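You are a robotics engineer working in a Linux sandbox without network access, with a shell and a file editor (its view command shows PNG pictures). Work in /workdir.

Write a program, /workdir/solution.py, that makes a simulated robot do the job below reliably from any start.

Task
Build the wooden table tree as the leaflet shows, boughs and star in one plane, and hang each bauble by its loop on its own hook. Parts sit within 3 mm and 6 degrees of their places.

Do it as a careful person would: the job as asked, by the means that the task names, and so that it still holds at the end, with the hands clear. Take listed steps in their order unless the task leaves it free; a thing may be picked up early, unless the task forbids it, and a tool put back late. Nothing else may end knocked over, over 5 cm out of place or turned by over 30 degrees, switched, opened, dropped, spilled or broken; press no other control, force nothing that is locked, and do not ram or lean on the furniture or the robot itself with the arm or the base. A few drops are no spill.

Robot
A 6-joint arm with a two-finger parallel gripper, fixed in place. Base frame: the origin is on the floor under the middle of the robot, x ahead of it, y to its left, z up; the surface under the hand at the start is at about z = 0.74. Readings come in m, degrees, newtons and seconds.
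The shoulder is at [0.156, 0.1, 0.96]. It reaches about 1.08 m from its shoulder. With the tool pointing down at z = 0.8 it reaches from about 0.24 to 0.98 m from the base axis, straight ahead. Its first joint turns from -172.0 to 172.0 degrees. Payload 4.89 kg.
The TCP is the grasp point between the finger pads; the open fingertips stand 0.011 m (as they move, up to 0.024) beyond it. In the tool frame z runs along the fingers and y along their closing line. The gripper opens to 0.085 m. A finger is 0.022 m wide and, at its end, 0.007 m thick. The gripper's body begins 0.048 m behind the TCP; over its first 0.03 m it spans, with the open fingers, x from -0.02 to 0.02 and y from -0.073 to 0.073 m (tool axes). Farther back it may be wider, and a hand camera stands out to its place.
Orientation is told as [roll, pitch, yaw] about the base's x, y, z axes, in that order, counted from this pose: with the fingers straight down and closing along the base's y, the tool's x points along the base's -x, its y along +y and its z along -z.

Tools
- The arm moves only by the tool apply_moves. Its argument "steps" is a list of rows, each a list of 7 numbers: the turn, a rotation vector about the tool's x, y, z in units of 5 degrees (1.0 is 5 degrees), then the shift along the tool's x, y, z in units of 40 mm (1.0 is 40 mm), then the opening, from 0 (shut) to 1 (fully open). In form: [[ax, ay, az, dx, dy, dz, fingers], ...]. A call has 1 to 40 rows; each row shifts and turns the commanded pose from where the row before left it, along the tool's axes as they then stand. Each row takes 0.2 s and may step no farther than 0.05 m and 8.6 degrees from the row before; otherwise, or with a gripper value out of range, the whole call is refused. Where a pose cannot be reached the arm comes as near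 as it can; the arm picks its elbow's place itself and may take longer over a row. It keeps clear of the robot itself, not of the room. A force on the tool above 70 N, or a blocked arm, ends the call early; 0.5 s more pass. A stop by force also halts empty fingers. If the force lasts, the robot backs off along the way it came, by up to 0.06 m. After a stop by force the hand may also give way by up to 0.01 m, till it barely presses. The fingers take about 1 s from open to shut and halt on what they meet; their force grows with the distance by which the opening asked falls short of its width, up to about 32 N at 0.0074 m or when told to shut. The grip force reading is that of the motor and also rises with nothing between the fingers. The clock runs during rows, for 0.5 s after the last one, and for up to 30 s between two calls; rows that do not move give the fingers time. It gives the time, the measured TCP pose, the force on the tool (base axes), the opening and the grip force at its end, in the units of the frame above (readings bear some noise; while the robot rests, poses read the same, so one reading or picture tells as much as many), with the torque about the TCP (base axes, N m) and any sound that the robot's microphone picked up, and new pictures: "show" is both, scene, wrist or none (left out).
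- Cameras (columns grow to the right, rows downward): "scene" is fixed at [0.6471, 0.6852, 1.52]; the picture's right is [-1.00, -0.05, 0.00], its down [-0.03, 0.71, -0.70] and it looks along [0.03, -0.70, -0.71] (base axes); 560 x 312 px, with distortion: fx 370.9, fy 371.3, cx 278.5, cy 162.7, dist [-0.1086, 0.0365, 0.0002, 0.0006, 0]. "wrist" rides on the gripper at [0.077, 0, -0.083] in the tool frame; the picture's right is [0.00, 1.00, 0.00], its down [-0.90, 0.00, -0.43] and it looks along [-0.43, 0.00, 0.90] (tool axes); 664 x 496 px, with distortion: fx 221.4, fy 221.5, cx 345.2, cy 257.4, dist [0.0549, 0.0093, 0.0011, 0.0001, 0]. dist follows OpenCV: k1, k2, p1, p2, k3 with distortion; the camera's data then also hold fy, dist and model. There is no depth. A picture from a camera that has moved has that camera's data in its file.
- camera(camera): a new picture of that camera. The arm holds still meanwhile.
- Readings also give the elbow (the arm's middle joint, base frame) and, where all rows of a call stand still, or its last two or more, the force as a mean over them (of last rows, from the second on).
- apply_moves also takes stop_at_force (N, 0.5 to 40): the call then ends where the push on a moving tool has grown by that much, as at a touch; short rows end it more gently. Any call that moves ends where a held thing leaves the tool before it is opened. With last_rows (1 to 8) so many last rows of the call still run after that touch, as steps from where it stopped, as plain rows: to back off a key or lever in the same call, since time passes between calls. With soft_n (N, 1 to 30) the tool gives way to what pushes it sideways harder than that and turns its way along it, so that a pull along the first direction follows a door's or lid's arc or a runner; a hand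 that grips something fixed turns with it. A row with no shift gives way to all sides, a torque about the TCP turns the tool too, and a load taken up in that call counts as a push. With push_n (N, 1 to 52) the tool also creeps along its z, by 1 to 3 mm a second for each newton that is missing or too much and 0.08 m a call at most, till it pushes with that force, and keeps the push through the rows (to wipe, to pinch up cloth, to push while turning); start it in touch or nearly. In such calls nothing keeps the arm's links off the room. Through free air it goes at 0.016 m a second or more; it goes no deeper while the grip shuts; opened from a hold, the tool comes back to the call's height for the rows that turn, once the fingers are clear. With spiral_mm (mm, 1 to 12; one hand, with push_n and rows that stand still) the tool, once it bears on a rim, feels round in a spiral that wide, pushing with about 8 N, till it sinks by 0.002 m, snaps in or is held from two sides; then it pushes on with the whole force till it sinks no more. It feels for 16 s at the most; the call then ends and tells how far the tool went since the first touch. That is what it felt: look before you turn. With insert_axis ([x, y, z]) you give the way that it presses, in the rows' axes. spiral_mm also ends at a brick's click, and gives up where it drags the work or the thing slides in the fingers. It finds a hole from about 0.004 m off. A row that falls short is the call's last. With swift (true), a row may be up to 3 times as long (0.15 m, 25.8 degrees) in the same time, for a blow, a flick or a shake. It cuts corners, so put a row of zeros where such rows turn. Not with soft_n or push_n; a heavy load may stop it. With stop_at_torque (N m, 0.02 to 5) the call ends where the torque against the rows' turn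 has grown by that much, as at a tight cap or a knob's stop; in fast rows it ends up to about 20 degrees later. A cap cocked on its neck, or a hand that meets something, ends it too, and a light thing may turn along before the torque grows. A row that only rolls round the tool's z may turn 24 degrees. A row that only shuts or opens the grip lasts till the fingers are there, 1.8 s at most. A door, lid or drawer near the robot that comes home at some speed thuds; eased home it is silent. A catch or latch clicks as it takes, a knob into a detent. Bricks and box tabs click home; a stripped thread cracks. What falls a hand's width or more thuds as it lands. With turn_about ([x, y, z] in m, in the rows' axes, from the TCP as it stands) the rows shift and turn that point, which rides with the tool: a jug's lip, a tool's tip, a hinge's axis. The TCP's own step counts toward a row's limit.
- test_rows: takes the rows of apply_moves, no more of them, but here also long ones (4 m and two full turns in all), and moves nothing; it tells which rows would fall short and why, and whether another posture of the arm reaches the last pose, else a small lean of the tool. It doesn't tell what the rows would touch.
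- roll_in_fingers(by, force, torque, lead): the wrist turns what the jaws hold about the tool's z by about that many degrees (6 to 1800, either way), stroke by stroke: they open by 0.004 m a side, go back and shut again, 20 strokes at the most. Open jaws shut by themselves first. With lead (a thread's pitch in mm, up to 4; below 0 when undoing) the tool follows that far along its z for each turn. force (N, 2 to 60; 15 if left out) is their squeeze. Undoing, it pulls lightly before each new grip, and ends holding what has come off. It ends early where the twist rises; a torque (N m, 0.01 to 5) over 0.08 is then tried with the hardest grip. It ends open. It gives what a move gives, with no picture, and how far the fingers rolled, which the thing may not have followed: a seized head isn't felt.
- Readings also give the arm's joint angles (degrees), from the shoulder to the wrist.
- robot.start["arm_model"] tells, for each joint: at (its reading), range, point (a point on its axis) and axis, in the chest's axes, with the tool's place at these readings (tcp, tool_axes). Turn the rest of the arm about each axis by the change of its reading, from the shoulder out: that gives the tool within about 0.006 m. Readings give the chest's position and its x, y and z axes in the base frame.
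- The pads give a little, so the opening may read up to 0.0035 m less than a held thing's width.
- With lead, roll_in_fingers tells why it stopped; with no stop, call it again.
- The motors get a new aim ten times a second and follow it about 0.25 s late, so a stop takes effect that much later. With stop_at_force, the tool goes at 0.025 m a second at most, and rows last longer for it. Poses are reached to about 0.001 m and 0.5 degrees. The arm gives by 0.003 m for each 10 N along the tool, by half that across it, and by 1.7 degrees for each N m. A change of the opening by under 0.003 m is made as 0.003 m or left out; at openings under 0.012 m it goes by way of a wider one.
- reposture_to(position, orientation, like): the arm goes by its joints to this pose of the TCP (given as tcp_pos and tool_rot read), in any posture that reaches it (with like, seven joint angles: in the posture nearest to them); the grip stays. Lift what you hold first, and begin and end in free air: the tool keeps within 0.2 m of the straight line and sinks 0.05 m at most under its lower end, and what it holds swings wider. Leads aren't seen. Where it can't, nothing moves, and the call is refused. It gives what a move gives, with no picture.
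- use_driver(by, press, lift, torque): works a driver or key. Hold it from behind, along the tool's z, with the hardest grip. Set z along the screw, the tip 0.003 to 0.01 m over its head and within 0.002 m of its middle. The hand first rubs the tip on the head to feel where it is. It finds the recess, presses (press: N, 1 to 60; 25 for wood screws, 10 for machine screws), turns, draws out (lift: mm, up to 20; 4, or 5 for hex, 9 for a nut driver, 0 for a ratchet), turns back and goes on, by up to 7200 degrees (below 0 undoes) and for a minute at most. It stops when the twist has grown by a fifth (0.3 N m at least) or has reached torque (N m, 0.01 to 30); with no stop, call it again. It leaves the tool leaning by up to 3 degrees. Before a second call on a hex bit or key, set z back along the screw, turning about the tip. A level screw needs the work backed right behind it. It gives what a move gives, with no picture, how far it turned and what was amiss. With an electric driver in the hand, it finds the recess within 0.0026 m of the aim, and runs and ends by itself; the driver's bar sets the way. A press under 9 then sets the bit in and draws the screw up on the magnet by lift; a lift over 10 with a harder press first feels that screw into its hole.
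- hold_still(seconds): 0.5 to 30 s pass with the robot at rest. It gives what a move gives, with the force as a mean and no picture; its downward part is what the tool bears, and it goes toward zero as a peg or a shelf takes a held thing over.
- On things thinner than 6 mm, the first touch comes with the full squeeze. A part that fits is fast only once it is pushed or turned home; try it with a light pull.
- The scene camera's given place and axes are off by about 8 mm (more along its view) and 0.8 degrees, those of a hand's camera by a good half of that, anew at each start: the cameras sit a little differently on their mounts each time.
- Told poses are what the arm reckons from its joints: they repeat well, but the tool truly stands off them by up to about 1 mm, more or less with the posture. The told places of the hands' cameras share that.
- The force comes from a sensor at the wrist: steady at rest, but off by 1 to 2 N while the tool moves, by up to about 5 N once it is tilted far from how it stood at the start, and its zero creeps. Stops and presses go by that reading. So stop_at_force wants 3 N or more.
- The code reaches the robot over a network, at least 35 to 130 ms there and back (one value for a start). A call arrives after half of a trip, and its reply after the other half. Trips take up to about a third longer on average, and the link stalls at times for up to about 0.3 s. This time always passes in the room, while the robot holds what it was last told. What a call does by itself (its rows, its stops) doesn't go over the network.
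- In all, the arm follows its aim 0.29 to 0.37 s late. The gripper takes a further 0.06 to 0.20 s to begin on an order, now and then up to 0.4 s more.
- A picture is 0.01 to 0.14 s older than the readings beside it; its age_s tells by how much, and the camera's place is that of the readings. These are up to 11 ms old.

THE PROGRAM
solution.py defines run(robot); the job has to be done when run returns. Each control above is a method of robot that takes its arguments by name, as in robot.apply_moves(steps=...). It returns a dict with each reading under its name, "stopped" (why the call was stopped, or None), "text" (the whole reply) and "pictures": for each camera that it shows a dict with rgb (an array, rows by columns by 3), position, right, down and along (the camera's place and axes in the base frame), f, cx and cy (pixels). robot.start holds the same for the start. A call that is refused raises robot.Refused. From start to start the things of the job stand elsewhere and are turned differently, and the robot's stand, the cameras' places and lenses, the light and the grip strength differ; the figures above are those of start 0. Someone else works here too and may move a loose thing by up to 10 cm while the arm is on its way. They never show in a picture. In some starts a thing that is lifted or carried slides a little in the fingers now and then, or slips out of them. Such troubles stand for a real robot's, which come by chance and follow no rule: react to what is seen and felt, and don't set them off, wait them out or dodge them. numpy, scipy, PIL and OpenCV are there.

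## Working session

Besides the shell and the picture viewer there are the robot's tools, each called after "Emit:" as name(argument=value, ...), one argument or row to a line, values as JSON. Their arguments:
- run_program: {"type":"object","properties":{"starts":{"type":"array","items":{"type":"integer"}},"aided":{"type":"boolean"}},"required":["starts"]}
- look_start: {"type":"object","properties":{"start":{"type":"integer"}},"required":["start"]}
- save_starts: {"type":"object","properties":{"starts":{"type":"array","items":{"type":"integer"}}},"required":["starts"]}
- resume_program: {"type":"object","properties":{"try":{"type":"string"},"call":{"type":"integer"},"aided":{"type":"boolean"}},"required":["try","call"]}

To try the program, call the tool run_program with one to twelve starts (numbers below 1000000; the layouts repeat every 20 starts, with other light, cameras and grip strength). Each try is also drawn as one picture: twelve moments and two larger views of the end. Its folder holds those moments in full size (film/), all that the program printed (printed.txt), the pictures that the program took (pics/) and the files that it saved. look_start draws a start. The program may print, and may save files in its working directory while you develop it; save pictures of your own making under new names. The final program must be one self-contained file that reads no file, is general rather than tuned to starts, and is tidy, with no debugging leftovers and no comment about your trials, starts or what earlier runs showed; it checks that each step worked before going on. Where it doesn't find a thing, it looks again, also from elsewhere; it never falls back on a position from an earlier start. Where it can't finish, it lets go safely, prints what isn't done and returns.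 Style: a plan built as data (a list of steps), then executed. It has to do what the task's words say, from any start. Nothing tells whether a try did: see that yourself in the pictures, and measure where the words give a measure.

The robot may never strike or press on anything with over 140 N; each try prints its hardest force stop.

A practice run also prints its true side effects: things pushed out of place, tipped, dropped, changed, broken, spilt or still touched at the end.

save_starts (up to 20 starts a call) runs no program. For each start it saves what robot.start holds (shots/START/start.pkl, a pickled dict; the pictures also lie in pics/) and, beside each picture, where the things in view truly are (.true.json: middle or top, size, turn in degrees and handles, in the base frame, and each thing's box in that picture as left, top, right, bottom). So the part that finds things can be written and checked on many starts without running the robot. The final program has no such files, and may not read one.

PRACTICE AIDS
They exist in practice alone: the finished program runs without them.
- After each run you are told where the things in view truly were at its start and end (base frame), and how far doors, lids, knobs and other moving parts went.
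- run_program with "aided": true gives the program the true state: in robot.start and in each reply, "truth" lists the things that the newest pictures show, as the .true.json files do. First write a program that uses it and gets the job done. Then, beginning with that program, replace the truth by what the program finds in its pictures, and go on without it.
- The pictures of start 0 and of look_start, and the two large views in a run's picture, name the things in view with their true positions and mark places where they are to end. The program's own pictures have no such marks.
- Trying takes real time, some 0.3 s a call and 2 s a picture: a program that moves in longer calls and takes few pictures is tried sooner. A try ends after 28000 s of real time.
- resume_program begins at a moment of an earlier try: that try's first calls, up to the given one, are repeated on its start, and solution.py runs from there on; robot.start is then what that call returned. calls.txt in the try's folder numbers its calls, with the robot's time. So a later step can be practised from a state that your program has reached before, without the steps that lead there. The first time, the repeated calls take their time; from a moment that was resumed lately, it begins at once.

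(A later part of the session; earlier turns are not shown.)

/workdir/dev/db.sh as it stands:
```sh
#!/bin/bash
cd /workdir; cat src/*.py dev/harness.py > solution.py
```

Emit:
run_program(
  starts=[155,156,157,158,159,160,161,162,164,165,166,167],
)

```text
start 155: the program ran to its end; ended at 593 s after 194 calls; force stops 0; side effects: none; picture: runs/037_start155/film.png
truly, at the start (base frame, m): round tree foot middle [0.542, -0.163, 0.758], turned -33.0 degrees; stepped tree trunk middle [0.854, -0.099, 0.878], turned -107.0 degrees; tree star middle [0.505, -0.425, 0.802], turned -135.0 degrees; long fir bough middle [0.848, 0.062, 0.757], turned 130.0 degrees; looped red bauble middle [0.401, -0.279, 0.785], turned -135.0 degrees; looped red bauble middle [0.358, -0.321, 0.785], turned -135.0 degrees; medium fir bough middle [0.729, 0.044, 0.757], turned 122.0 degrees; looped silver bauble middle [0.44, -0.318, 0.785], turned -135.0 degrees; looped silver bauble middle [0.398, -0.361, 0.785], turned -135.0 degrees; short fir bough middle [0.69, -0.103, 0.757], turned 142.0 degrees; looped blue bauble middle [0.48, -0.358, 0.785], turned -135.0 degrees; looped blue bauble middle [0.437, -0.4, 0.785], turned -135.0 degrees; dimpled bauble board middle [0.44, -0.36, 0.753], turned -135.0 degrees; tree leaflet middle [0.743, -0.424, 0.873], turned -135.0 degrees
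truly, at the end (base frame, m): round tree foot middle [0.54, -0.163, 0.758], turned -33.0 degrees; stepped tree trunk middle [0.54, -0.163, 0.879], turned -124.0 degrees; tree star middle [0.54, -0.163, 1.026], turned -123.0 degrees; long fir bough middle [0.54, -0.164, 0.845], turned -124.0 degrees; looped red bauble middle [0.471, -0.267, 0.81], turned -126.0 degrees; looped red bauble middle [0.61, -0.06, 0.81], turned 58.0 degrees; medium fir bough middle [0.54, -0.163, 0.909], turned -124.0 degrees; looped silver bauble middle [0.488, -0.24, 0.874], turned -125.0 degrees; looped silver bauble middle [0.591, -0.086, 0.874], turned 53.0 degrees; short fir bough middle [0.54, -0.163, 0.973], turned 56.0 degrees; looped blue bauble middle [0.574, -0.113, 0.938], turned 54.0 degrees; looped blue bauble middle [0.507, -0.213, 0.938], turned -126.0 degrees
Setback: the red bauble 2's loop is off the line of its hook.
The tree is built and its baubles hang.

start 156: the program ran to its end; ended at 569 s after 191 calls; force stops 0; side effects: none; picture: runs/037_start156/film.png
truly, at the start (base frame, m): round tree foot middle [0.657, -0.024, 0.758], turned 145.0 degrees; stepped tree trunk middle [0.876, 0.039, 0.878], turned -141.0 degrees; tree star middle [0.548, -0.283, 0.802], turned -157.0 degrees; long fir bough middle [0.999, 0.208, 0.757], turned 136.0 degrees; looped red bauble middle [0.505, -0.109, 0.785], turned -157.0 degrees; looped red bauble middle [0.45, -0.133, 0.785], turned -157.0 degrees; medium fir bough middle [0.875, 0.204, 0.757], turned -43.0 degrees; looped silver bauble middle [0.527, -0.16, 0.785], turned -157.0 degrees; looped silver bauble middle [0.472, -0.184, 0.785], turned -157.0 degrees; short fir bough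 middle [0.726, 0.144, 0.757], turned -39.0 degrees; looped blue bauble middle [0.55, -0.212, 0.785], turned -157.0 degrees; looped blue bauble middle [0.495, -0.236, 0.785], turned -157.0 degrees; dimpled bauble board middle [0.511, -0.199, 0.753], turned -157.0 degrees; tree leaflet middle [0.832, -0.255, 0.873], turned -135.0 degrees; trunk holder block middle [0.876, 0.039, 0.755], turned -141.0 degrees
truly, at the end (base frame, m): round tree foot middle [0.657, -0.024, 0.758], turned 145.0 degrees; stepped tree trunk middle [0.657, -0.024, 0.879], turned 144.0 degrees; tree star middle [0.657, -0.024, 1.026], turned -126.0 degrees; long fir bough middle [0.657, -0.024, 0.845], turned -126.0 degrees; looped red bauble middle [0.584, -0.125, 0.81], turned -125.0 degrees; looped red bauble middle [0.73, 0.078, 0.81], turned 56.0 degrees; medium fir bough middle [0.657, -0.024, 0.909], turned 54.0 degrees; looped silver bauble middle [0.602, -0.099, 0.874], turned -126.0 degrees; looped silver bauble middle [0.713, 0.051, 0.874], turned 55.0 degrees; short fir bough middle [0.657, -0.024, 0.973], turned 54.0 degrees; looped blue bauble middle [0.621, -0.073, 0.938], turned -128.0 degrees; looped blue bauble middle [0.693, 0.025, 0.938], turned 53.0 degrees; dimpled bauble board middle [0.512, -0.2, 0.753], turned -157.0 degrees; trunk holder block middle [0.876, 0.039, 0.755], turned -141.0 degrees; tree leaflet middle [0.832, -0.255, 0.873], turned -135.0 degrees
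The tree is built and its baubles hang.

start 157: the program ran to its end; ended at 580 s after 191 calls; force stops 0; side effects: none; picture: runs/037_start157/film.png
truly, at the start (base frame, m): round tree foot middle [0.629, -0.006, 0.758], turned -78.0 degrees; stepped tree trunk middle [0.777, 0.176, 0.878], turned -87.0 degrees; tree star middle [0.723, -0.198, 0.802], turned -73.0 degrees; long fir bough middle [0.67, 0.347, 0.757], turned -11.0 degrees; looped red bauble middle [0.545, -0.222, 0.785], turned -73.0 degrees; looped red bauble middle [0.563, -0.279, 0.785], turned -73.0 degrees; medium fir bough middle [0.606, 0.253, 0.757], turned 5.0 degrees; looped silver bauble middle [0.599, -0.205, 0.785], turned -73.0 degrees; looped silver bauble middle [0.616, -0.263, 0.785], turned -73.0 degrees; short fir bough middle [0.576, 0.179, 0.757], turned 178.0 degrees; looped blue bauble middle [0.652, -0.189, 0.785], turned -73.0 degrees; looped blue bauble middle [0.67, -0.246, 0.785], turned -73.0 degrees; dimpled bauble board middle [0.635, -0.225, 0.753], turned -73.0 degrees
truly, at the end (base frame, m): round tree foot middle [0.628, -0.007, 0.758], turned -78.0 degrees; stepped tree trunk middle [0.628, -0.007, 0.879], turned -78.0 degrees; tree star middle [0.628, -0.007, 1.026], turned 102.0 degrees; long fir bough middle [0.628, -0.007, 0.845], turned -78.0 degrees; looped red bauble middle [0.603, 0.115, 0.81], turned -77.0 degrees; looped red bauble middle [0.653, -0.129, 0.81], turned 99.0 degrees; medium fir bough middle [0.628, -0.007, 0.909], turned -79.0 degrees; looped silver bauble middle [0.646, -0.098, 0.874], turned 103.0 degrees; looped silver bauble middle [0.611, 0.084, 0.874], turned -78.0 degrees; short fir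 bough middle [0.628, -0.007, 0.973], turned 102.0 degrees; looped blue bauble middle [0.616, 0.052, 0.938], turned 98.0 degrees; looped blue bauble middle [0.64, -0.067, 0.938], turned -81.0 degrees; dimpled bauble board middle [0.635, -0.225, 0.753], turned -73.0 degrees; trunk holder block middle [0.777, 0.176, 0.755], turned -87.0 degrees
The tree is built and its baubles hang.

start 158: the program ran to its end; ended at 572 s after 190 calls; force stops 0; side effects: none; picture: runs/037_start158/film.png
truly, at the start (base frame, m): round tree foot middle [0.603, -0.197, 0.758], turned -47.0 degrees; stepped tree trunk middle [0.772, -0.113, 0.878], turned -155.0 degrees; tree star middle [0.494, -0.421, 0.802], turned -135.0 degrees; long fir bough middle [0.877, 0.019, 0.757], turned -51.0 degrees; looped red bauble middle [0.389, -0.275, 0.785], turned -135.0 degrees; looped red bauble middle [0.347, -0.318, 0.785], turned -135.0 degrees; medium fir bough middle [0.751, 0.052, 0.757], turned -45.0 degrees; looped silver bauble middle [0.429, -0.315, 0.785], turned -135.0 degrees; looped silver bauble middle [0.387, -0.357, 0.785], turned -135.0 degrees; short fir bough middle [0.583, 0.028, 0.757], turned 99.0 degrees; looped blue bauble middle [0.469, -0.354, 0.785], turned -135.0 degrees; looped blue bauble middle [0.426, -0.397, 0.785], turned -135.0 degrees; dimpled bauble board middle [0.428, -0.356, 0.753], turned -135.0 degrees; tree leaflet middle [0.761, -0.397, 0.873], turned -135.0 degrees
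truly, at the end (base frame, m): round tree foot middle [0.603, -0.197, 0.758], turned -47.0 degrees; stepped tree trunk middle [0.603, -0.197, 0.879], turned 134.0 degrees; tree star middle [0.603, -0.197, 1.026], turned -137.0 degrees; long fir bough middle [0.603, -0.197, 0.845], turned 44.0 degrees; looped red bauble middle [0.512, -0.282, 0.81], turned -137.0 degrees; looped red bauble middle [0.693, -0.111, 0.81], turned -136.0 degrees; medium fir bough middle [0.602, -0.197, 0.909], turned 44.0 degrees; looped silver bauble middle [0.535, -0.261, 0.874], turned -136.0 degrees; looped silver bauble middle [0.67, -0.133, 0.874], turned 44.0 degrees; short fir bough middle [0.603, -0.197, 0.973], turned -136.0 degrees; looped blue bauble middle [0.559, -0.239, 0.938], turned -138.0 degrees; looped blue bauble middle [0.646, -0.155, 0.938], turned 44.0 degrees; trunk holder block middle [0.772, -0.113, 0.755], turned -155.0 degrees; dimpled bauble board middle [0.428, -0.356, 0.753], turned -135.0 degrees; tree leaflet middle [0.761, -0.397, 0.873], turned -135.0 degrees
Setback: the silver bauble 2's loop is off the line of its hook.
The tree is built and its baubles hang.

start 159: the program ran to its end; ended at 561 s after 194 calls; force stops 0; side effects: none; picture: runs/037_start159/film.png
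truly, at the start (base frame, m): round tree foot middle [0.541, -0.544, 0.758], turned 24.0 degrees; stepped tree trunk middle [0.747, -0.42, 0.878], turned -125.0 degrees; tree star middle [0.428, -0.724, 0.802], turned -134.0 degrees; long fir bough middle [0.869, -0.279, 0.757], turned -60.0 degrees; looped red bauble middle [0.322, -0.579, 0.785], turned -134.0 degrees; looped red bauble middle [0.28, -0.622, 0.785], turned -134.0 degrees; medium fir bough middle [0.769, -0.325, 0.757], turned -42.0 degrees; looped silver bauble middle [0.362, -0.618, 0.785], turned -134.0 degrees; looped silver bauble middle [0.321, -0.661, 0.785], turned -134.0 degrees; short fir bough middle [0.584, -0.323, 0.757], turned 172.0 degrees; looped blue bauble middle [0.403, -0.657, 0.785], turned -134.0 degrees; looped blue bauble middle [0.361, -0.7, 0.785], turned -134.0 degrees; dimpled bauble board middle [0.362, -0.66, 0.753], turned -134.0 degrees
truly, at the end (base frame, m): round tree foot middle [0.541, -0.544, 0.758], turned 24.0 degrees; stepped tree trunk middle [0.542, -0.544, 0.879], turned -157.0 degrees; tree star middle [0.542, -0.544, 1.026], turned -157.0 degrees; long fir bough middle [0.542, -0.544, 0.845], turned 23.0 degrees; looped red bauble middle [0.427, -0.593, 0.81], turned 21.0 degrees; looped red bauble middle [0.656, -0.495, 0.81], turned -160.0 degrees; medium fir bough middle [0.542, -0.544, 0.909], turned 23.0 degrees; looped silver bauble middle [0.456, -0.581, 0.874], turned -155.0 degrees; looped silver bauble middle [0.627, -0.507, 0.874], turned 28.0 degrees; short fir bough middle [0.542, -0.544, 0.973], turned -157.0 degrees; looped blue bauble middle [0.486, -0.568, 0.938], turned -156.0 degrees; looped blue bauble middle [0.597, -0.521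, 0.938], turned 21.0 degrees; tree leaflet middle [0.67, -0.738, 0.873], turned -136.0 degrees; trunk holder block middle [0.747, -0.42, 0.755], turned -125.0 degrees; dimpled bauble board middle [0.363, -0.66, 0.753], turned -134.0 degrees
The tree is built and its baubles hang.

start 160: the program ran to its end; ended at 540 s after 184 calls; force stops 0; side effects: none; picture: runs/037_start160/film.png
truly, at the start (base frame, m): round tree foot middle [0.592, 0.003, 0.758], turned 9.0 degrees; stepped tree trunk middle [0.887, -0.088, 0.878], turned -131.0 degrees; tree star middle [0.521, -0.253, 0.802], turned -133.0 degrees; long fir bough middle [0.908, 0.205, 0.757], turned 148.0 degrees; looped red bauble middle [0.413, -0.109, 0.785], turned -133.0 degrees; looped red bauble middle [0.372, -0.153, 0.785], turned -133.0 degrees; medium fir bough middle [0.799, 0.151, 0.757], turned -26.0 degrees; looped silver bauble middle [0.454, -0.148, 0.785], turned -133.0 degrees; looped silver bauble middle [0.413, -0.192, 0.785], turned -133.0 degrees; short fir bough middle [0.716, 0.101, 0.757], turned -49.0 degrees; looped blue bauble middle [0.495, -0.187, 0.785], turned -133.0 degrees; looped blue bauble middle [0.453, -0.23, 0.785], turned -133.0 degrees; dimpled bauble board middle [0.454, -0.19, 0.753], turned -133.0 degrees; trunk holder block middle [0.887, -0.088, 0.755], turned -131.0 degrees
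truly, at the end (base frame, m): round tree foot middle [0.592, 0.003, 0.758], turned 9.0 degrees; stepped tree trunk middle [0.592, 0.003, 0.879], turned -82.0 degrees; tree star middle [0.592, 0.003, 1.026], turned 97.0 degrees; long fir bough middle [0.592, 0.003, 0.845], turned 98.0 degrees; looped red bauble middle [0.575, 0.126, 0.81], turned 99.0 degrees; looped red bauble middle [0.61, -0.121, 0.81], turned -82.0 degrees; medium fir bough middle [0.592, 0.003, 0.909], turned 98.0 degrees; looped silver bauble middle [0.604, -0.089, 0.875], turned -81.0 degrees; looped silver bauble middle [0.579, 0.095, 0.874], turned 99.0 degrees; short fir bough middle [0.592, 0.003, 0.973], turned 98.0 degrees; looped blue bauble middle [0.601, -0.058, 0.938], turned -81.0 degrees; looped blue bauble middle [0.584, 0.063, 0.938], turned 99.0 degrees; dimpled bauble board middle [0.455, -0.19, 0.753], turned -133.0 degrees
The tree is built and its baubles hang.

start 161: the program ran to its end; ended at 551 s after 187 calls; force stops 0; side effects: none; picture: runs/037_start161/film.png
truly, at the start (base frame, m): round tree foot middle [0.526, 0.037, 0.758], turned -34.0 degrees; stepped tree trunk middle [0.888, 0.033, 0.878], turned -116.0 degrees; tree star middle [0.475, -0.221, 0.802], turned -138.0 degrees; long fir bough middle [0.888, 0.288, 0.757], turned -69.0 degrees; looped red bauble middle [0.378, -0.07, 0.785], turned -138.0 degrees; looped red bauble middle [0.333, -0.11, 0.785], turned -138.0 degrees; medium fir bough middle [0.807, 0.21, 0.757], turned -48.0 degrees; looped silver bauble middle [0.415, -0.111, 0.785], turned -138.0 degrees; looped silver bauble middle [0.371, -0.152, 0.785], turned -138.0 degrees; short fir bough middle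 [0.694, 0.175, 0.757], turned -84.0 degrees; looped blue bauble middle [0.453, -0.153, 0.785], turned -138.0 degrees; looped blue bauble middle [0.409, -0.193, 0.785], turned -138.0 degrees; dimpled bauble board middle [0.413, -0.153, 0.753], turned -138.0 degrees; tree leaflet middle [0.759, -0.269, 0.873], turned -144.0 degrees
truly, at the end (base frame, m): round tree foot middle [0.526, 0.037, 0.758], turned -34.0 degrees; stepped tree trunk middle [0.526, 0.037, 0.879], turned -124.0 degrees; tree star middle [0.526, 0.037, 1.026], turned 146.0 degrees; long fir bough middle [0.526, 0.037, 0.845], turned -34.0 degrees; looped red bauble middle [0.423, 0.107, 0.81], turned -35.0 degrees; looped red bauble middle [0.629, -0.034, 0.81], turned 145.0 degrees; medium fir bough middle [0.526, 0.037, 0.909], turned -34.0 degrees; looped silver bauble middle [0.449, 0.089, 0.874], turned 144.0 degrees; looped silver bauble middle [0.603, -0.015, 0.874], turned -33.0 degrees; short fir bough middle [0.526, 0.037, 0.973], turned -34.0 degrees; looped blue bauble middle [0.476, 0.071, 0.938], turned 144.0 degrees; looped blue bauble middle [0.577, 0.003, 0.938], turned -34.0 degrees; dimpled bauble board middle [0.413, -0.153, 0.753], turned -138.0 degrees; tree leaflet middle [0.759, -0.269, 0.873], turned -144.0 degrees
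The tree is built and its baubles hang.

start 162: the program ran to its end; ended at 534 s after 186 calls; force stops 0; side effects: none; picture: runs/037_start162/film.png
truly, at the start (base frame, m): round tree foot middle [0.62, -0.054, 0.758], turned -74.0 degrees; stepped tree trunk middle [0.805, 0.011, 0.878], turned -133.0 degrees; tree star middle [0.564, -0.31, 0.802], turned -135.0 degrees; long fir bough middle [0.856, 0.173, 0.757], turned -51.0 degrees; looped red bauble middle [0.459, -0.164, 0.785], turned -135.0 degrees; looped red bauble middle [0.416, -0.207, 0.785], turned -135.0 degrees; medium fir bough middle [0.77, 0.167, 0.757], turned -45.0 degrees; looped silver bauble middle [0.498, -0.204, 0.785], turned -135.0 degrees; looped silver bauble middle [0.456, -0.246, 0.785], turned -135.0 degrees; short fir bough middle [0.662, 0.164, 0.757], turned -59.0 degrees; looped blue bauble middle [0.538, -0.243, 0.785], turned -135.0 degrees; looped blue bauble middle [0.496, -0.286, 0.785], turned -135.0 degrees; trunk holder block middle [0.805, 0.011, 0.755], turned -133.0 degrees
truly, at the end (base frame, m): round tree foot middle [0.62, -0.054, 0.758], turned -74.0 degrees; stepped tree trunk middle [0.62, -0.054, 0.879], turned -74.0 degrees; tree star middle [0.62, -0.054, 1.026], turned 106.0 degrees; long fir bough middle [0.619, -0.054, 0.845], turned -74.0 degrees; looped red bauble middle [0.585, 0.066, 0.811], turned 106.0 degrees; looped red bauble middle [0.653, -0.174, 0.81], turned -74.0 degrees; medium fir bough middle [0.619, -0.054, 0.909], turned -74.0 degrees; looped silver bauble middle [0.594, 0.035, 0.874], turned 107.0 degrees; looped silver bauble middle [0.645, -0.143, 0.874], turned -77.0 degrees; short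 fir bough middle [0.62, -0.054, 0.973], turned -74.0 degrees; looped blue bauble middle [0.603, 0.004, 0.938], turned 105.0 degrees; looped blue bauble middle [0.636, -0.112, 0.938], turned -75.0 degrees; dimpled bauble board middle [0.498, -0.245, 0.753], turned -135.0 degrees; tree leaflet middle [0.796, -0.29, 0.873], turned -135.0 degrees; trunk holder block middle [0.805, 0.011, 0.755], turned -133.0 degrees
The tree is built and its baubles hang.

start 164: the program ran to its end; ended at 562 s after 186 calls; force stops 0; side effects: none; picture: runs/037_start164/film.png
truly, at the start (base frame, m): round tree foot middle [0.578, -0.181, 0.758], turned -24.0 degrees; stepped tree trunk middle [0.857, -0.097, 0.878], turned -136.0 degrees; tree star middle [0.509, -0.408, 0.802], turned -130.0 degrees; long fir bough middle [0.783, 0.116, 0.757], turned 138.0 degrees; looped red bauble middle [0.392, -0.272, 0.785], turned -130.0 degrees; looped red bauble middle [0.354, -0.318, 0.785], turned -130.0 degrees; medium fir bough middle [0.705, 0.085, 0.757], turned -63.0 degrees; looped silver bauble middle [0.435, -0.308, 0.785], turned -130.0 degrees; looped silver bauble middle [0.397, -0.354, 0.785], turned -130.0 degrees; short fir bough middle [0.664, -0.001, 0.757], turned -40.0 degrees; looped blue bauble middle [0.478, -0.343, 0.785], turned -130.0 degrees; looped blue bauble middle [0.44, -0.39, 0.785], turned -130.0 degrees
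truly, at the end (base frame, m): round tree foot middle [0.578, -0.181, 0.758], turned -24.0 degrees; stepped tree trunk middle [0.578, -0.181, 0.879], turned -115.0 degrees; tree star middle [0.578, -0.181, 1.026], turned 65.0 degrees; long fir bough middle [0.578, -0.181, 0.845], turned -114.0 degrees; looped red bauble middle [0.526, -0.295, 0.81], turned -115.0 degrees; looped red bauble middle [0.629, -0.067, 0.81], turned -117.0 degrees; medium fir bough middle [0.578, -0.181, 0.909], turned 66.0 degrees; looped silver bauble middle [0.54, -0.266, 0.874], turned -113.0 degrees; looped silver bauble middle [0.616, -0.096, 0.874], turned -115.0 degrees; short fir bough middle [0.578, -0.181, 0.973], turned 65.0 degrees; looped blue bauble middle [0.553, -0.237, 0.938], turned -113.0 degrees; looped blue bauble middle [0.603, -0.126, 0.938], turned 66.0 degrees; dimpled bauble board middle [0.439, -0.35, 0.753], turned -130.0 degrees; tree leaflet middle [0.761, -0.397, 0.873], turned -135.0 degrees
The tree is built and its baubles hang.

start 165: the program ran to its end; ended at 565 s after 191 calls; force stops 0; side effects: none; picture: runs/037_start165/film.png
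truly, at the start (base frame, m): round tree foot middle [0.33, -0.472, 0.758], turned 138.0 degrees; stepped tree trunk middle [0.524, -0.571, 0.878], turned -151.0 degrees; tree star middle [0.132, -0.665, 0.802], turned -173.0 degrees; long fir bough middle [0.723, -0.547, 0.757], turned -113.0 degrees; looped red bauble middle [0.14, -0.486, 0.785], turned -173.0 degrees; looped red bauble middle [0.08, -0.493, 0.785], turned -173.0 degrees; medium fir bough middle [0.63, -0.469, 0.757], turned -90.0 degrees; looped silver bauble middle [0.147, -0.542, 0.785], turned -173.0 degrees; looped silver bauble middle [0.087, -0.549, 0.785], turned -173.0 degrees; short fir bough middle [0.533, -0.404, 0.757], turned 72.0 degrees; looped blue bauble middle [0.153, -0.597, 0.785], turned -173.0 degrees; looped blue bauble middle [0.094, -0.605, 0.785], turned -173.0 degrees
truly, at the end (base frame, m): round tree foot middle [0.33, -0.472, 0.758], turned 138.0 degrees; stepped tree trunk middle [0.33, -0.472, 0.879], turned -133.0 degrees; tree star middle [0.33, -0.472, 1.026], turned -43.0 degrees; long fir bough middle [0.33, -0.472, 0.845], turned -43.0 degrees; looped red bauble middle [0.238, -0.387, 0.81], turned -33.0 degrees; looped red bauble middle [0.421, -0.557, 0.81], turned 137.0 degrees; medium fir bough middle [0.33, -0.472, 0.909], turned -43.0 degrees; looped silver bauble middle [0.262, -0.409, 0.874], turned 136.0 degrees; looped silver bauble middle [0.398, -0.535, 0.874], turned 136.0 degrees; short fir bough middle [0.33, -0.472, 0.973], turned 137.0 degrees; looped blue bauble middle [0.285, -0.431, 0.938], turned 136.0 degrees; looped blue bauble middle [0.375, -0.513, 0.938], turned 138.0 degrees; trunk holder block middle [0.524, -0.571, 0.755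], turned -151.0 degrees
The tree is built and its baubles hang.

start 166: the program ran to its end; ended at 567 s after 189 calls; force stops 0; side effects: none; picture: runs/037_start166/film.png
truly, at the start (base frame, m): round tree foot middle [0.629, -0.082, 0.758], turned -87.0 degrees; stepped tree trunk middle [0.852, 0.022, 0.878], turned -142.0 degrees; tree star middle [0.487, -0.27, 0.802], turned -144.0 degrees; long fir bough middle [0.843, 0.248, 0.757], turned -41.0 degrees; looped red bauble middle [0.408, -0.109, 0.785], turned -144.0 degrees; looped red bauble middle [0.359, -0.144, 0.785], turned -144.0 degrees; medium fir bough middle [0.752, 0.176, 0.757], turned 124.0 degrees; looped silver bauble middle [0.441, -0.155, 0.785], turned -144.0 degrees; looped silver bauble middle [0.392, -0.19, 0.785], turned -144.0 degrees; short fir bough middle [0.692, 0.15, 0.757], turned -44.0 degrees; looped blue bauble middle [0.474, -0.2, 0.785], turned -144.0 degrees; looped blue bauble middle [0.425, -0.235, 0.785], turned -144.0 degrees; dimpled bauble board middle [0.434, -0.196, 0.753], turned -144.0 degrees; tree leaflet middle [0.781, -0.294, 0.873], turned -135.0 degrees
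truly, at the end (base frame, m): round tree foot middle [0.629, -0.082, 0.758], turned -87.0 degrees; stepped tree trunk middle [0.629, -0.082, 0.879], turned -176.0 degrees; tree star middle [0.629, -0.082, 1.026], turned -174.0 degrees; long fir bough middle [0.629, -0.082, 0.845], turned 4.0 degrees; looped red bauble middle [0.504, -0.092, 0.81], turned 4.0 degrees; looped red bauble middle [0.753, -0.072, 0.811], turned -178.0 degrees; medium fir bough middle [0.629, -0.082, 0.909], turned -176.0 degrees; looped silver bauble middle [0.536, -0.09, 0.874], turned -174.0 degrees; looped silver bauble middle [0.722, -0.076, 0.874], turned 6.0 degrees; short fir bough middle [0.629, -0.082, 0.973], turned 4.0 degrees; looped blue bauble middle [0.568, -0.086, 0.938], turned -177.0 degrees; looped blue bauble middle [0.689, -0.078, 0.938], turned 6.0 degrees; trunk holder block middle [0.852, 0.022, 0.755], turned -142.0 degrees; tree leaflet middle [0.781, -0.294, 0.873], turned -135.0 degrees; dimpled bauble board middle [0.434, -0.196, 0.753], turned -144.0 degrees
The tree is built and its baubles hang.

start 167: the program ran to its end; ended at 549 s after 186 calls; force stops 0; side effects: none; picture: runs/037_start167/film.png
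truly, at the start (base frame, m): round tree foot middle [0.554, -0.084, 0.758], turned -19.0 degrees; stepped tree trunk middle [0.833, -0.005, 0.878], turned -152.0 degrees; tree star middle [0.475, -0.348, 0.802], turned -131.0 degrees; long fir bough middle [0.832, 0.208, 0.757], turned 111.0 degrees; looped red bauble middle [0.361, -0.209, 0.785], turned -131.0 degrees; medium fir bough middle [0.714, 0.158, 0.757], turned -32.0 degrees; looped silver bauble middle [0.403, -0.246, 0.785], turned -131.0 degrees; looped silver bauble middle [0.364, -0.291, 0.785], turned -131.0 degrees; short fir bough middle [0.654, 0.04, 0.757], turned -36.0 degrees; looped blue bauble middle [0.445, -0.282, 0.785], turned -131.0 degrees; looped blue bauble middle [0.406, -0.328, 0.785], turned -131.0 degrees; capless gold bauble middle [0.843, 0.376, 0.782], turned -135.0 degrees; trunk holder block middle [0.833, -0.005, 0.755], turned -152.0 degrees; capless gold bauble middle [0.886, 0.332, 0.782], turned -135.0 degrees; capless gold bauble middle [0.93, 0.288, 0.782], turned -135.0 degrees; stemmed pine cone middle [0.97, 0.249, 0.778], turned -135.0 degrees
truly, at the end (base frame, m): round tree foot middle [0.554, -0.084, 0.758], turned -20.0 degrees; stepped tree trunk middle [0.554, -0.084, 0.879], turned -110.0 degrees; tree star middle [0.554, -0.083, 1.026], turned -110.0 degrees; long fir bough middle [0.554, -0.084, 0.845], turned -110.0 degrees; looped red bauble middle [0.512, -0.201, 0.81], turned -110.0 degrees; looped red bauble middle [0.596, 0.035, 0.81], turned -110.0 degrees; medium fir bough middle [0.554, -0.083, 0.909], turned 71.0 degrees; looped silver bauble middle [0.523, -0.171, 0.875], turned -112.0 degrees; looped silver bauble middle [0.584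, 0.004, 0.874], turned -107.0 degrees; short fir bough middle [0.554, -0.083, 0.973], turned -110.0 degrees; looped blue bauble middle [0.574, -0.026, 0.938], turned 69.0 degrees; looped blue bauble middle [0.534, -0.141, 0.938], turned 71.0 degrees
The tree is built and its baubles hang.
```

View /workdir/runs/037_start165/film.png

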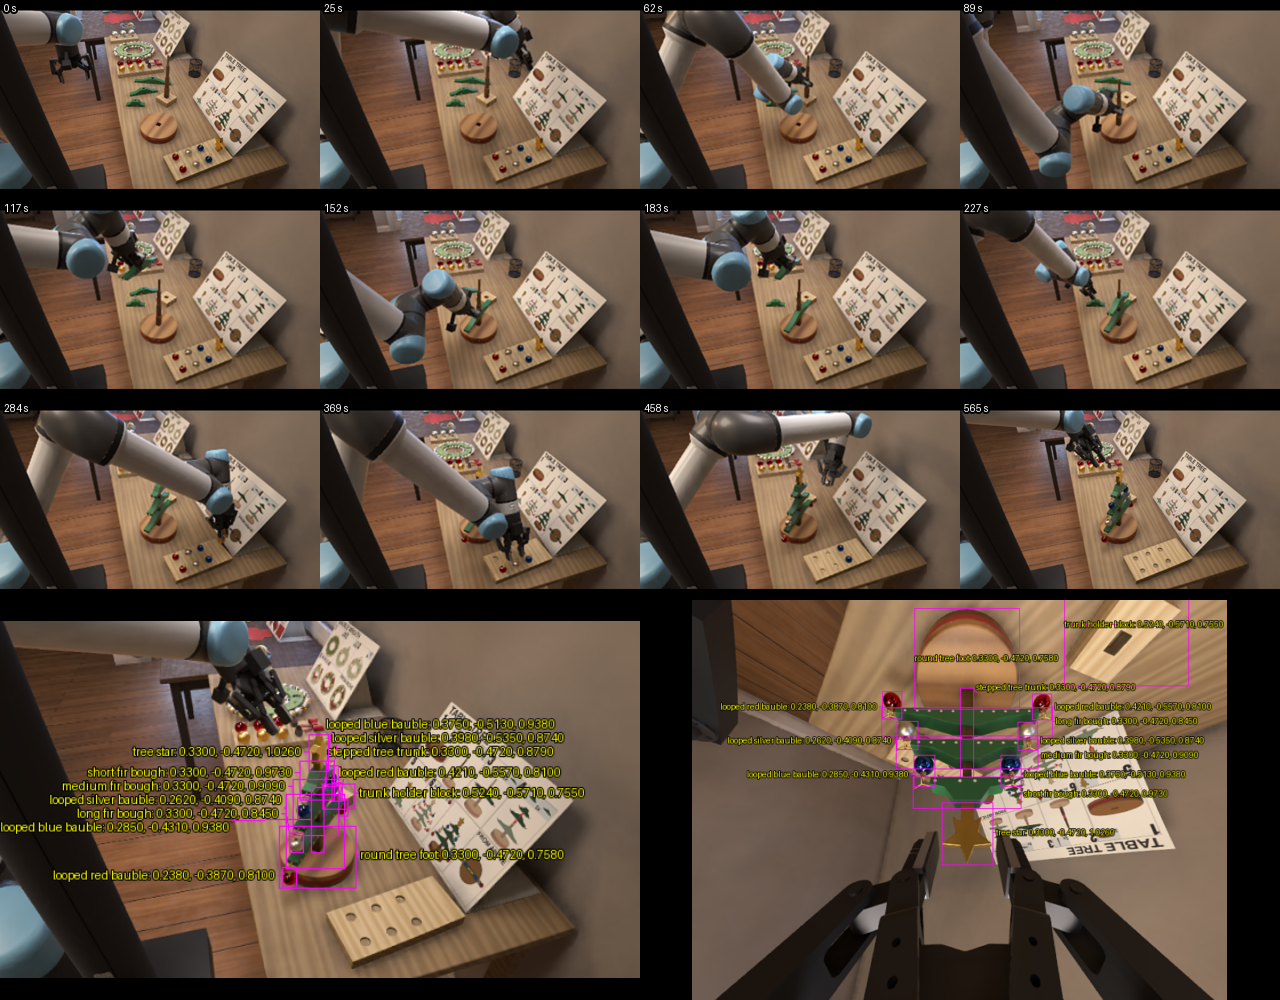

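```bash
cd /workdir; cat dev/t51.py; cat dev/t66.py; ls runs/037_start165 | head
```

```text
exec(open('/workdir/dev/t16.py').read().split("if __name__")[0])
for n in range(int(sys.argv[1]),20,2):
    best=None; t0=time.time()
    for plane in (0,90):
        W=world(n); out=f'{n:2d} {plane:2d} '; tot=0
        for s in PLAN:
            k=KINDS[s.part]; w=best_way(s,W,grips(k,W[s.part][1])); tot+=100 if w is None else w[0]**2
            if w is None: out+=' -- '
            elif s.action=='hang':
                y,r,p=Rotation.from_matrix(w[2][:3,:3]).as_euler('ZXY',degrees=True)
                out+=f' {w[0]:.1f}'+(f'(g{wrap(yaw_of(w[1].tool),180):.0f} l{lean(w[1].tool)} y{wrap(y,180):.0f} r{r:.0f} p{p:.0f})' if w[0]>.4 else '')
            W[s.part]=(k.shape,W[s.onto][1]@upright(s.place,plane if s.part=='trunk' else 0))
        if best is None or tot<best[0]: best=(tot,out)
    print(best[1],f'{time.time()-t0:.0f}s',flush=True)
exec(open('/workdir/dev/tools.py').read())
import re
R=[]
for run in sorted(os.path.basename(p) for p in glob.glob('/workdir/runs/0*_start*') if os.path.basename(p)[:3] in sys.argv[1:]):
    L=pickle.load(open(f'/workdir/runs/{run}/log.pkl','rb')); tr=open(f'/workdir/runs/{run}/trace.txt').read()
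    for m in re.finditer(r'== let_go (\w+) bauble (\d) after #(\d+)',tr):
        n=int(m[3]); w=[x for x in re.finditer(r'way hang .* cost (\S+) lean (\S+) .* att \[(.*?)\]',tr[:m.start()])][-1]
        A=pose(turn=[float(x) for x in w[3].split()]); A=A if A[0,0]>0 else pose(turn=180*Z)@A
        e=Rotation.from_matrix(A[:3,:3]).as_euler('ZXY',degrees=True)
        p=np.array(L[n]['tcp_pos']); key={'red':'long','silver':'medium','blue':'short'}[m[1]]
        def st(r):
            b=[t for t in r.get('truth',[]) if 'looped' in t['name'] and norm(np.array(t['centre'])-p)<.03]; return b[0] if b else None
        by=[t['yaw'] for r in L[n:] for t in r.get('truth',[]) if key+' fir' in t['name']]
        before=next((st(r) for r in L[n::-1] if r.get('pictures')),None); after=[st(r) for r in L[n+1:] if r.get('pictures') and st(r)]
        if not(by and after and before): continue
        R.append((run,m[1],m[2],float(w[1]),e.round(0),wrap(before['yaw']-by[0],180),before['tilt'],wrap(after[0]['yaw']-by[0],180),wrap(after[-1]['yaw']-by[-1],180),after[-1]['tilt']))
print(len(R),'twist pct',np.percentile([abs(r[8]) for r in R],(50,75,90,95,100)),'tilt',np.percentile([r[9] for r in R],(50,90,100)))
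for r in R:
    if abs(r[8])>5 or r[9]>5: print(r)
for roll in (0,8,16,24,32):
    S=[r for r in R if abs(abs(r[4][1])-roll)<1]
    if S: print('roll',roll,len(S),'rms twist',np.sqrt(np.mean([r[8]**2 for r in S])).round(1))
pickle.dump(R,open('/tmp/tw.pkl','wb'))
calls.txt
film
film.png
pics
printed.txt
solution.py
```

```bash
cd /workdir && (timeout 560 python3 dev/t51.py 0 > /tmp/p0.txt 2>&1 &); timeout 560 python3 dev/t51.py 1 > /tmp/p1.txt 2>&1; sleep 15; sort -n /tmp/p0.txt /tmp/p1.txt; cat dev/t16.py | head -40
```

```text
 0 90  0.2 0.2 0.2 0.2 0.2 0.2 4s
 1  0  0.9(g0 l20 y0 r8 p0) 0.4(g0 l30 y0 r-8 p0) 0.4(g-0 l30 y0 r-8 p0) 0.2 0.4(g-0 l30 y0 r-8 p0) 0.2 4s
 2  0  0.8(g-0 l20 y0 r8 p0) 0.2 0.2 0.2 0.2 0.2 3s
 3 90  0.2 3.0(g0 l25 y-7 r16 p-10) 0.2 0.5(g0 l25 y0 r-8 p0) 0.2 0.3 14s
 4 90  0.2 0.2 0.2 0.2 0.2 0.2 10s
 5  0  0.6(g0 l20 y0 r0 p0) 0.3 0.3 0.3 0.2 0.3 3s
 6 90  0.6(g0 l25 y0 r-8 p0) 0.3 0.5(g-0 l30 y0 r8 p0) 0.2 0.5(g-0 l30 y0 r8 p0) 0.2 3s
 7 90  0.4(g-0 l30 y0 r-8 p0) 0.2 0.4(g-0 l30 y0 r-8 p0) 0.2 0.2 0.2 6s
 8  0  0.2 1.9(g20 l40 y0 r8 p0) 0.2 0.3 0.2 0.2 18s
 9 90  2.5(g-10 l30 y-10 r16 p-10) 0.2 0.3 0.2 0.3 0.2 20s
10 90  1.2(g-10 l35 y0 r-8 p0) 0.7(g-0 l30 y0 r0 p10) 0.3 0.2 0.3 0.2 8s
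11 90  0.8(g0 l20 y0 r8 p0) 0.2 0.2 0.2 0.2 0.2 5s
12 90  0.3 0.2 0.3 0.2 0.3 0.2 4s
13  0  0.5(g0 l25 y0 r8 p0) 0.2 0.2 0.2 1.7(g20 l40 y0 r0 p0) 0.2 8s
14  0  0.2 0.2 0.2 0.2 0.2 0.2 17s
15 90  0.5(g-0 l30 y0 r-8 p0) 0.2 0.5(g-0 l30 y0 r-8 p0) 0.2 0.2 0.2 5s
16 90  0.2 1.1(g10 l40 y0 r0 p0) 0.2 0.2 0.2 0.2 17s
17  0  0.2 0.2 0.2 0.2 0.3 0.3 12s
18 90  0.8(g-0 l30 y0 r0 p10) 0.2 0.5(g-0 l30 y0 r8 p0) 0.2 0.3 0.2 24s
19  0  0.6(g0 l35 y0 r0 p0) 0.2 0.5(g0 l25 y0 r8 p0) 0.2 0.3 0.2 35s
exec(open('/workdir/dev/tools.py').read())
import time
def world(n):
    ts=truths(n); g=lambda name,z,i=0:upright((*true_of(ts,name)[i]['centre'][:2],z),true_of(ts,name)[i]['yaw'])
    W={'table':(TABLETOP,pose((0,0,TABLE))),'leaflet':(LEAFLET,g('leaflet',TABLE)@pose((0,-.0997,0))),'foot':(FOOT,g('foot',TABLE)),'board':(BOARD,g('board',TABLE)),'holder':(HOLDER,g('stepped',TABLE)),'trunk':(TRUNK,g('stepped',.745)),'star':(STAR,g('star',.766))}
    for b in BOUGH_HALVES: W[b]=(KINDS[b].shape,g(b.split()[0],TABLE))
    for c in BAUBLE_BOUGHS:
        for i in (0,1): W[f'{c} bauble {i+1}']=(BAUBLE,g('looped '+c,.776,i))
    return W
def lean(G): return round(180-tilt_of(G))
if __name__=='__main__':
  for n in range(int(sys.argv[1]),20,2):
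    best=None
    for plane in (0,90):
        W=world(n); out=f'{n:2d} {plane:2d} '; t0=time.time(); tot=0
        for s in PLAN:
            k=KINDS[s.part]; w=best_way(s,W,grips(k,W[s.part][1])); tot+=100 if w is None else w[0]**2
            out+=(' --      ' if w is None else f'{w[0]:4.1f}({lean(w[1].tool)}'+(f',{-w[1].tool[0,3]*1000:.0f})' if 'bough' in s.part else ')'))
            W[s.part]=(k.shape,W[s.onto][1]@upright(s.place,plane if s.part=='trunk' else 0))
        out+=f' {time.time()-t0:.1f}s'
        if best is None or tot<best[0]: best=(tot,out)
    print(best[1])
```

```bash
cd /workdir && bash dev/db.sh && head -5 runs/037_start165/calls.txt && cat dev/ph.py
```

```text
1 1.5 s apply_moves
2 4.2 s apply_moves
3 7.1 s apply_moves
4 10.5 s apply_moves
5 13.2 s apply_moves
import sys,re,pickle
# phase of a trace with the truth of a part: ph.py RUN "seat star" key
run,ph,key=sys.argv[1:4]; tr=open(f'/workdir/runs/{run}/trace.txt').read().split('\n'); L=pickle.load(open(f'/workdir/runs/{run}/log.pkl','rb')); on=False
for l in tr:
    if l.startswith('== '): on=l.startswith('== '+ph)
    if on:
        m=re.match(r'    #(\d+)',l); ex=''
        if m:
            l=re.sub(r"stopped in row (\d+).*",r"STOP\1",l).replace("'stop_at_force': ",'f').replace("'show': 'wrist'",'pic'); r=L[int(m[1])]
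            if r.get('pictures'): ex=' | '+' '.join(f"{[round(x*1000) for x in t['centre']]} y{t['yaw']:.0f} t{t['tilt']}" for t in r.get('truth',[]) if any(k in t['name'] for k in key.split(',')))
        print(l[:150]+ex)
```

Emit:
run_program(
  starts=[165,155,158],
  aided=true,
)

```text
start 165: the program ran to its end; ended at 561 s after 185 calls; force stops 0; side effects: none; picture: runs/038_start165/film.png
truly, at the start (base frame, m): round tree foot middle [0.33, -0.472, 0.758], turned 138.0 degrees; stepped tree trunk middle [0.524, -0.571, 0.878], turned -151.0 degrees; tree star middle [0.132, -0.665, 0.802], turned -173.0 degrees; long fir bough middle [0.723, -0.547, 0.757], turned -113.0 degrees; looped red bauble middle [0.14, -0.486, 0.785], turned -173.0 degrees; looped red bauble middle [0.08, -0.493, 0.785], turned -173.0 degrees; medium fir bough middle [0.63, -0.469, 0.757], turned -90.0 degrees; looped silver bauble middle [0.147, -0.542, 0.785], turned -173.0 degrees; looped silver bauble middle [0.087, -0.549, 0.785], turned -173.0 degrees; short fir bough middle [0.533, -0.404, 0.757], turned 72.0 degrees; looped blue bauble middle [0.153, -0.597, 0.785], turned -173.0 degrees; looped blue bauble middle [0.094, -0.605, 0.785], turned -173.0 degrees
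truly, at the end (base frame, m): round tree foot middle [0.33, -0.472, 0.758], turned 138.0 degrees; stepped tree trunk middle [0.33, -0.472, 0.879], turned -132.0 degrees; tree star middle [0.33, -0.472, 1.026], turned -43.0 degrees; long fir bough middle [0.33, -0.472, 0.845], turned -42.0 degrees; looped red bauble middle [0.238, -0.388, 0.81], turned -39.0 degrees; looped red bauble middle [0.422, -0.556, 0.81], turned 137.0 degrees; medium fir bough middle [0.33, -0.472, 0.909], turned -42.0 degrees; looped silver bauble middle [0.261, -0.41, 0.874], turned 135.0 degrees; looped silver bauble middle [0.399, -0.534, 0.874], turned 140.0 degrees; short fir bough middle [0.33, -0.472, 0.973], turned 138.0 degrees; looped blue bauble middle [0.285, -0.431, 0.938], turned 137.0 degrees; looped blue bauble middle [0.375, -0.512, 0.938], turned 139.0 degrees; trunk holder block middle [0.524, -0.571, 0.755], turned -151.0 degrees
The tree is built and its baubles hang.

start 155: the program ran to its end; ended at 588 s after 191 calls; force stops 0; side effects: none; picture: runs/038_start155/film.png
truly, at the start (base frame, m): round tree foot middle [0.542, -0.163, 0.758], turned -33.0 degrees; stepped tree trunk middle [0.854, -0.099, 0.878], turned -107.0 degrees; tree star middle [0.505, -0.425, 0.802], turned -135.0 degrees; long fir bough middle [0.848, 0.062, 0.757], turned 130.0 degrees; looped red bauble middle [0.401, -0.279, 0.785], turned -135.0 degrees; looped red bauble middle [0.358, -0.321, 0.785], turned -135.0 degrees; medium fir bough middle [0.729, 0.044, 0.757], turned 122.0 degrees; looped silver bauble middle [0.44, -0.318, 0.785], turned -135.0 degrees; looped silver bauble middle [0.398, -0.361, 0.785], turned -135.0 degrees; short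 fir bough middle [0.69, -0.103, 0.757], turned 142.0 degrees; looped blue bauble middle [0.48, -0.358, 0.785], turned -135.0 degrees; looped blue bauble middle [0.437, -0.4, 0.785], turned -135.0 degrees; dimpled bauble board middle [0.44, -0.36, 0.753], turned -135.0 degrees; tree leaflet middle [0.743, -0.424, 0.873], turned -135.0 degrees
truly, at the end (base frame, m): round tree foot middle [0.542, -0.163, 0.758], turned -33.0 degrees; stepped tree trunk middle [0.542, -0.163, 0.879], turned -123.0 degrees; tree star middle [0.542, -0.163, 1.026], turned -124.0 degrees; long fir bough middle [0.542, -0.163, 0.845], turned -123.0 degrees; looped red bauble middle [0.474, -0.267, 0.81], turned -124.0 degrees; looped red bauble middle [0.61, -0.058, 0.81], turned -117.0 degrees; medium fir bough middle [0.542, -0.163, 0.909], turned -123.0 degrees; looped silver bauble middle [0.491, -0.24, 0.875], turned -123.0 degrees; looped silver bauble middle [0.592, -0.084, 0.874], turned 55.0 degrees; short fir bough middle [0.542, -0.163, 0.973], turned 57.0 degrees; looped blue bauble middle [0.575, -0.112, 0.938], turned 56.0 degrees; looped blue bauble middle [0.508, -0.214, 0.939], turned -126.0 degrees
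Setback: the silver bauble 2 does not sit in the fingers as it should.
The tree is built and its baubles hang.

start 158: the program ran to its end; ended at 568 s after 186 calls; force stops 0; side effects: none; picture: runs/038_start158/film.png
truly, at the start (base frame, m): round tree foot middle [0.603, -0.197, 0.758], turned -47.0 degrees; stepped tree trunk middle [0.772, -0.113, 0.878], turned -155.0 degrees; tree star middle [0.494, -0.421, 0.802], turned -135.0 degrees; long fir bough middle [0.877, 0.019, 0.757], turned -51.0 degrees; looped red bauble middle [0.389, -0.275, 0.785], turned -135.0 degrees; looped red bauble middle [0.347, -0.318, 0.785], turned -135.0 degrees; medium fir bough middle [0.751, 0.052, 0.757], turned -45.0 degrees; looped silver bauble middle [0.429, -0.315, 0.785], turned -135.0 degrees; looped silver bauble middle [0.387, -0.357, 0.785], turned -135.0 degrees; short fir bough middle [0.583, 0.028, 0.757], turned 99.0 degrees; looped blue bauble middle [0.469, -0.354, 0.785], turned -135.0 degrees; looped blue bauble middle [0.426, -0.397, 0.785], turned -135.0 degrees; dimpled bauble board middle [0.428, -0.356, 0.753], turned -135.0 degrees; tree leaflet middle [0.761, -0.397, 0.873], turned -135.0 degrees
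truly, at the end (base frame, m): round tree foot middle [0.603, -0.197, 0.758], turned -47.0 degrees; stepped tree trunk middle [0.603, -0.197, 0.879], turned 133.0 degrees; tree star middle [0.603, -0.197, 1.026], turned -137.0 degrees; long fir bough middle [0.602, -0.197, 0.845], turned 43.0 degrees; looped red bauble middle [0.511, -0.282, 0.81], turned -137.0 degrees; looped red bauble middle [0.694, -0.112, 0.81], turned -137.0 degrees; medium fir bough middle [0.603, -0.197, 0.909], turned 43.0 degrees; looped silver bauble middle [0.535, -0.26, 0.874], turned -137.0 degrees; looped silver bauble middle [0.67, -0.133, 0.874], turned 48.0 degrees; short fir bough middle [0.603, -0.197, 0.973], turned -137.0 degrees; looped blue bauble middle [0.558, -0.238, 0.938], turned -139.0 degrees; looped blue bauble middle [0.647, -0.155, 0.938], turned 43.0 degrees; trunk holder block middle [0.772, -0.113, 0.755], turned -155.0 degrees; dimpled bauble board middle [0.428, -0.356, 0.753], turned -135.0 degrees; tree leaflet middle [0.761, -0.397, 0.873], turned -135.0 degrees
The tree is built and its baubles hang.
```

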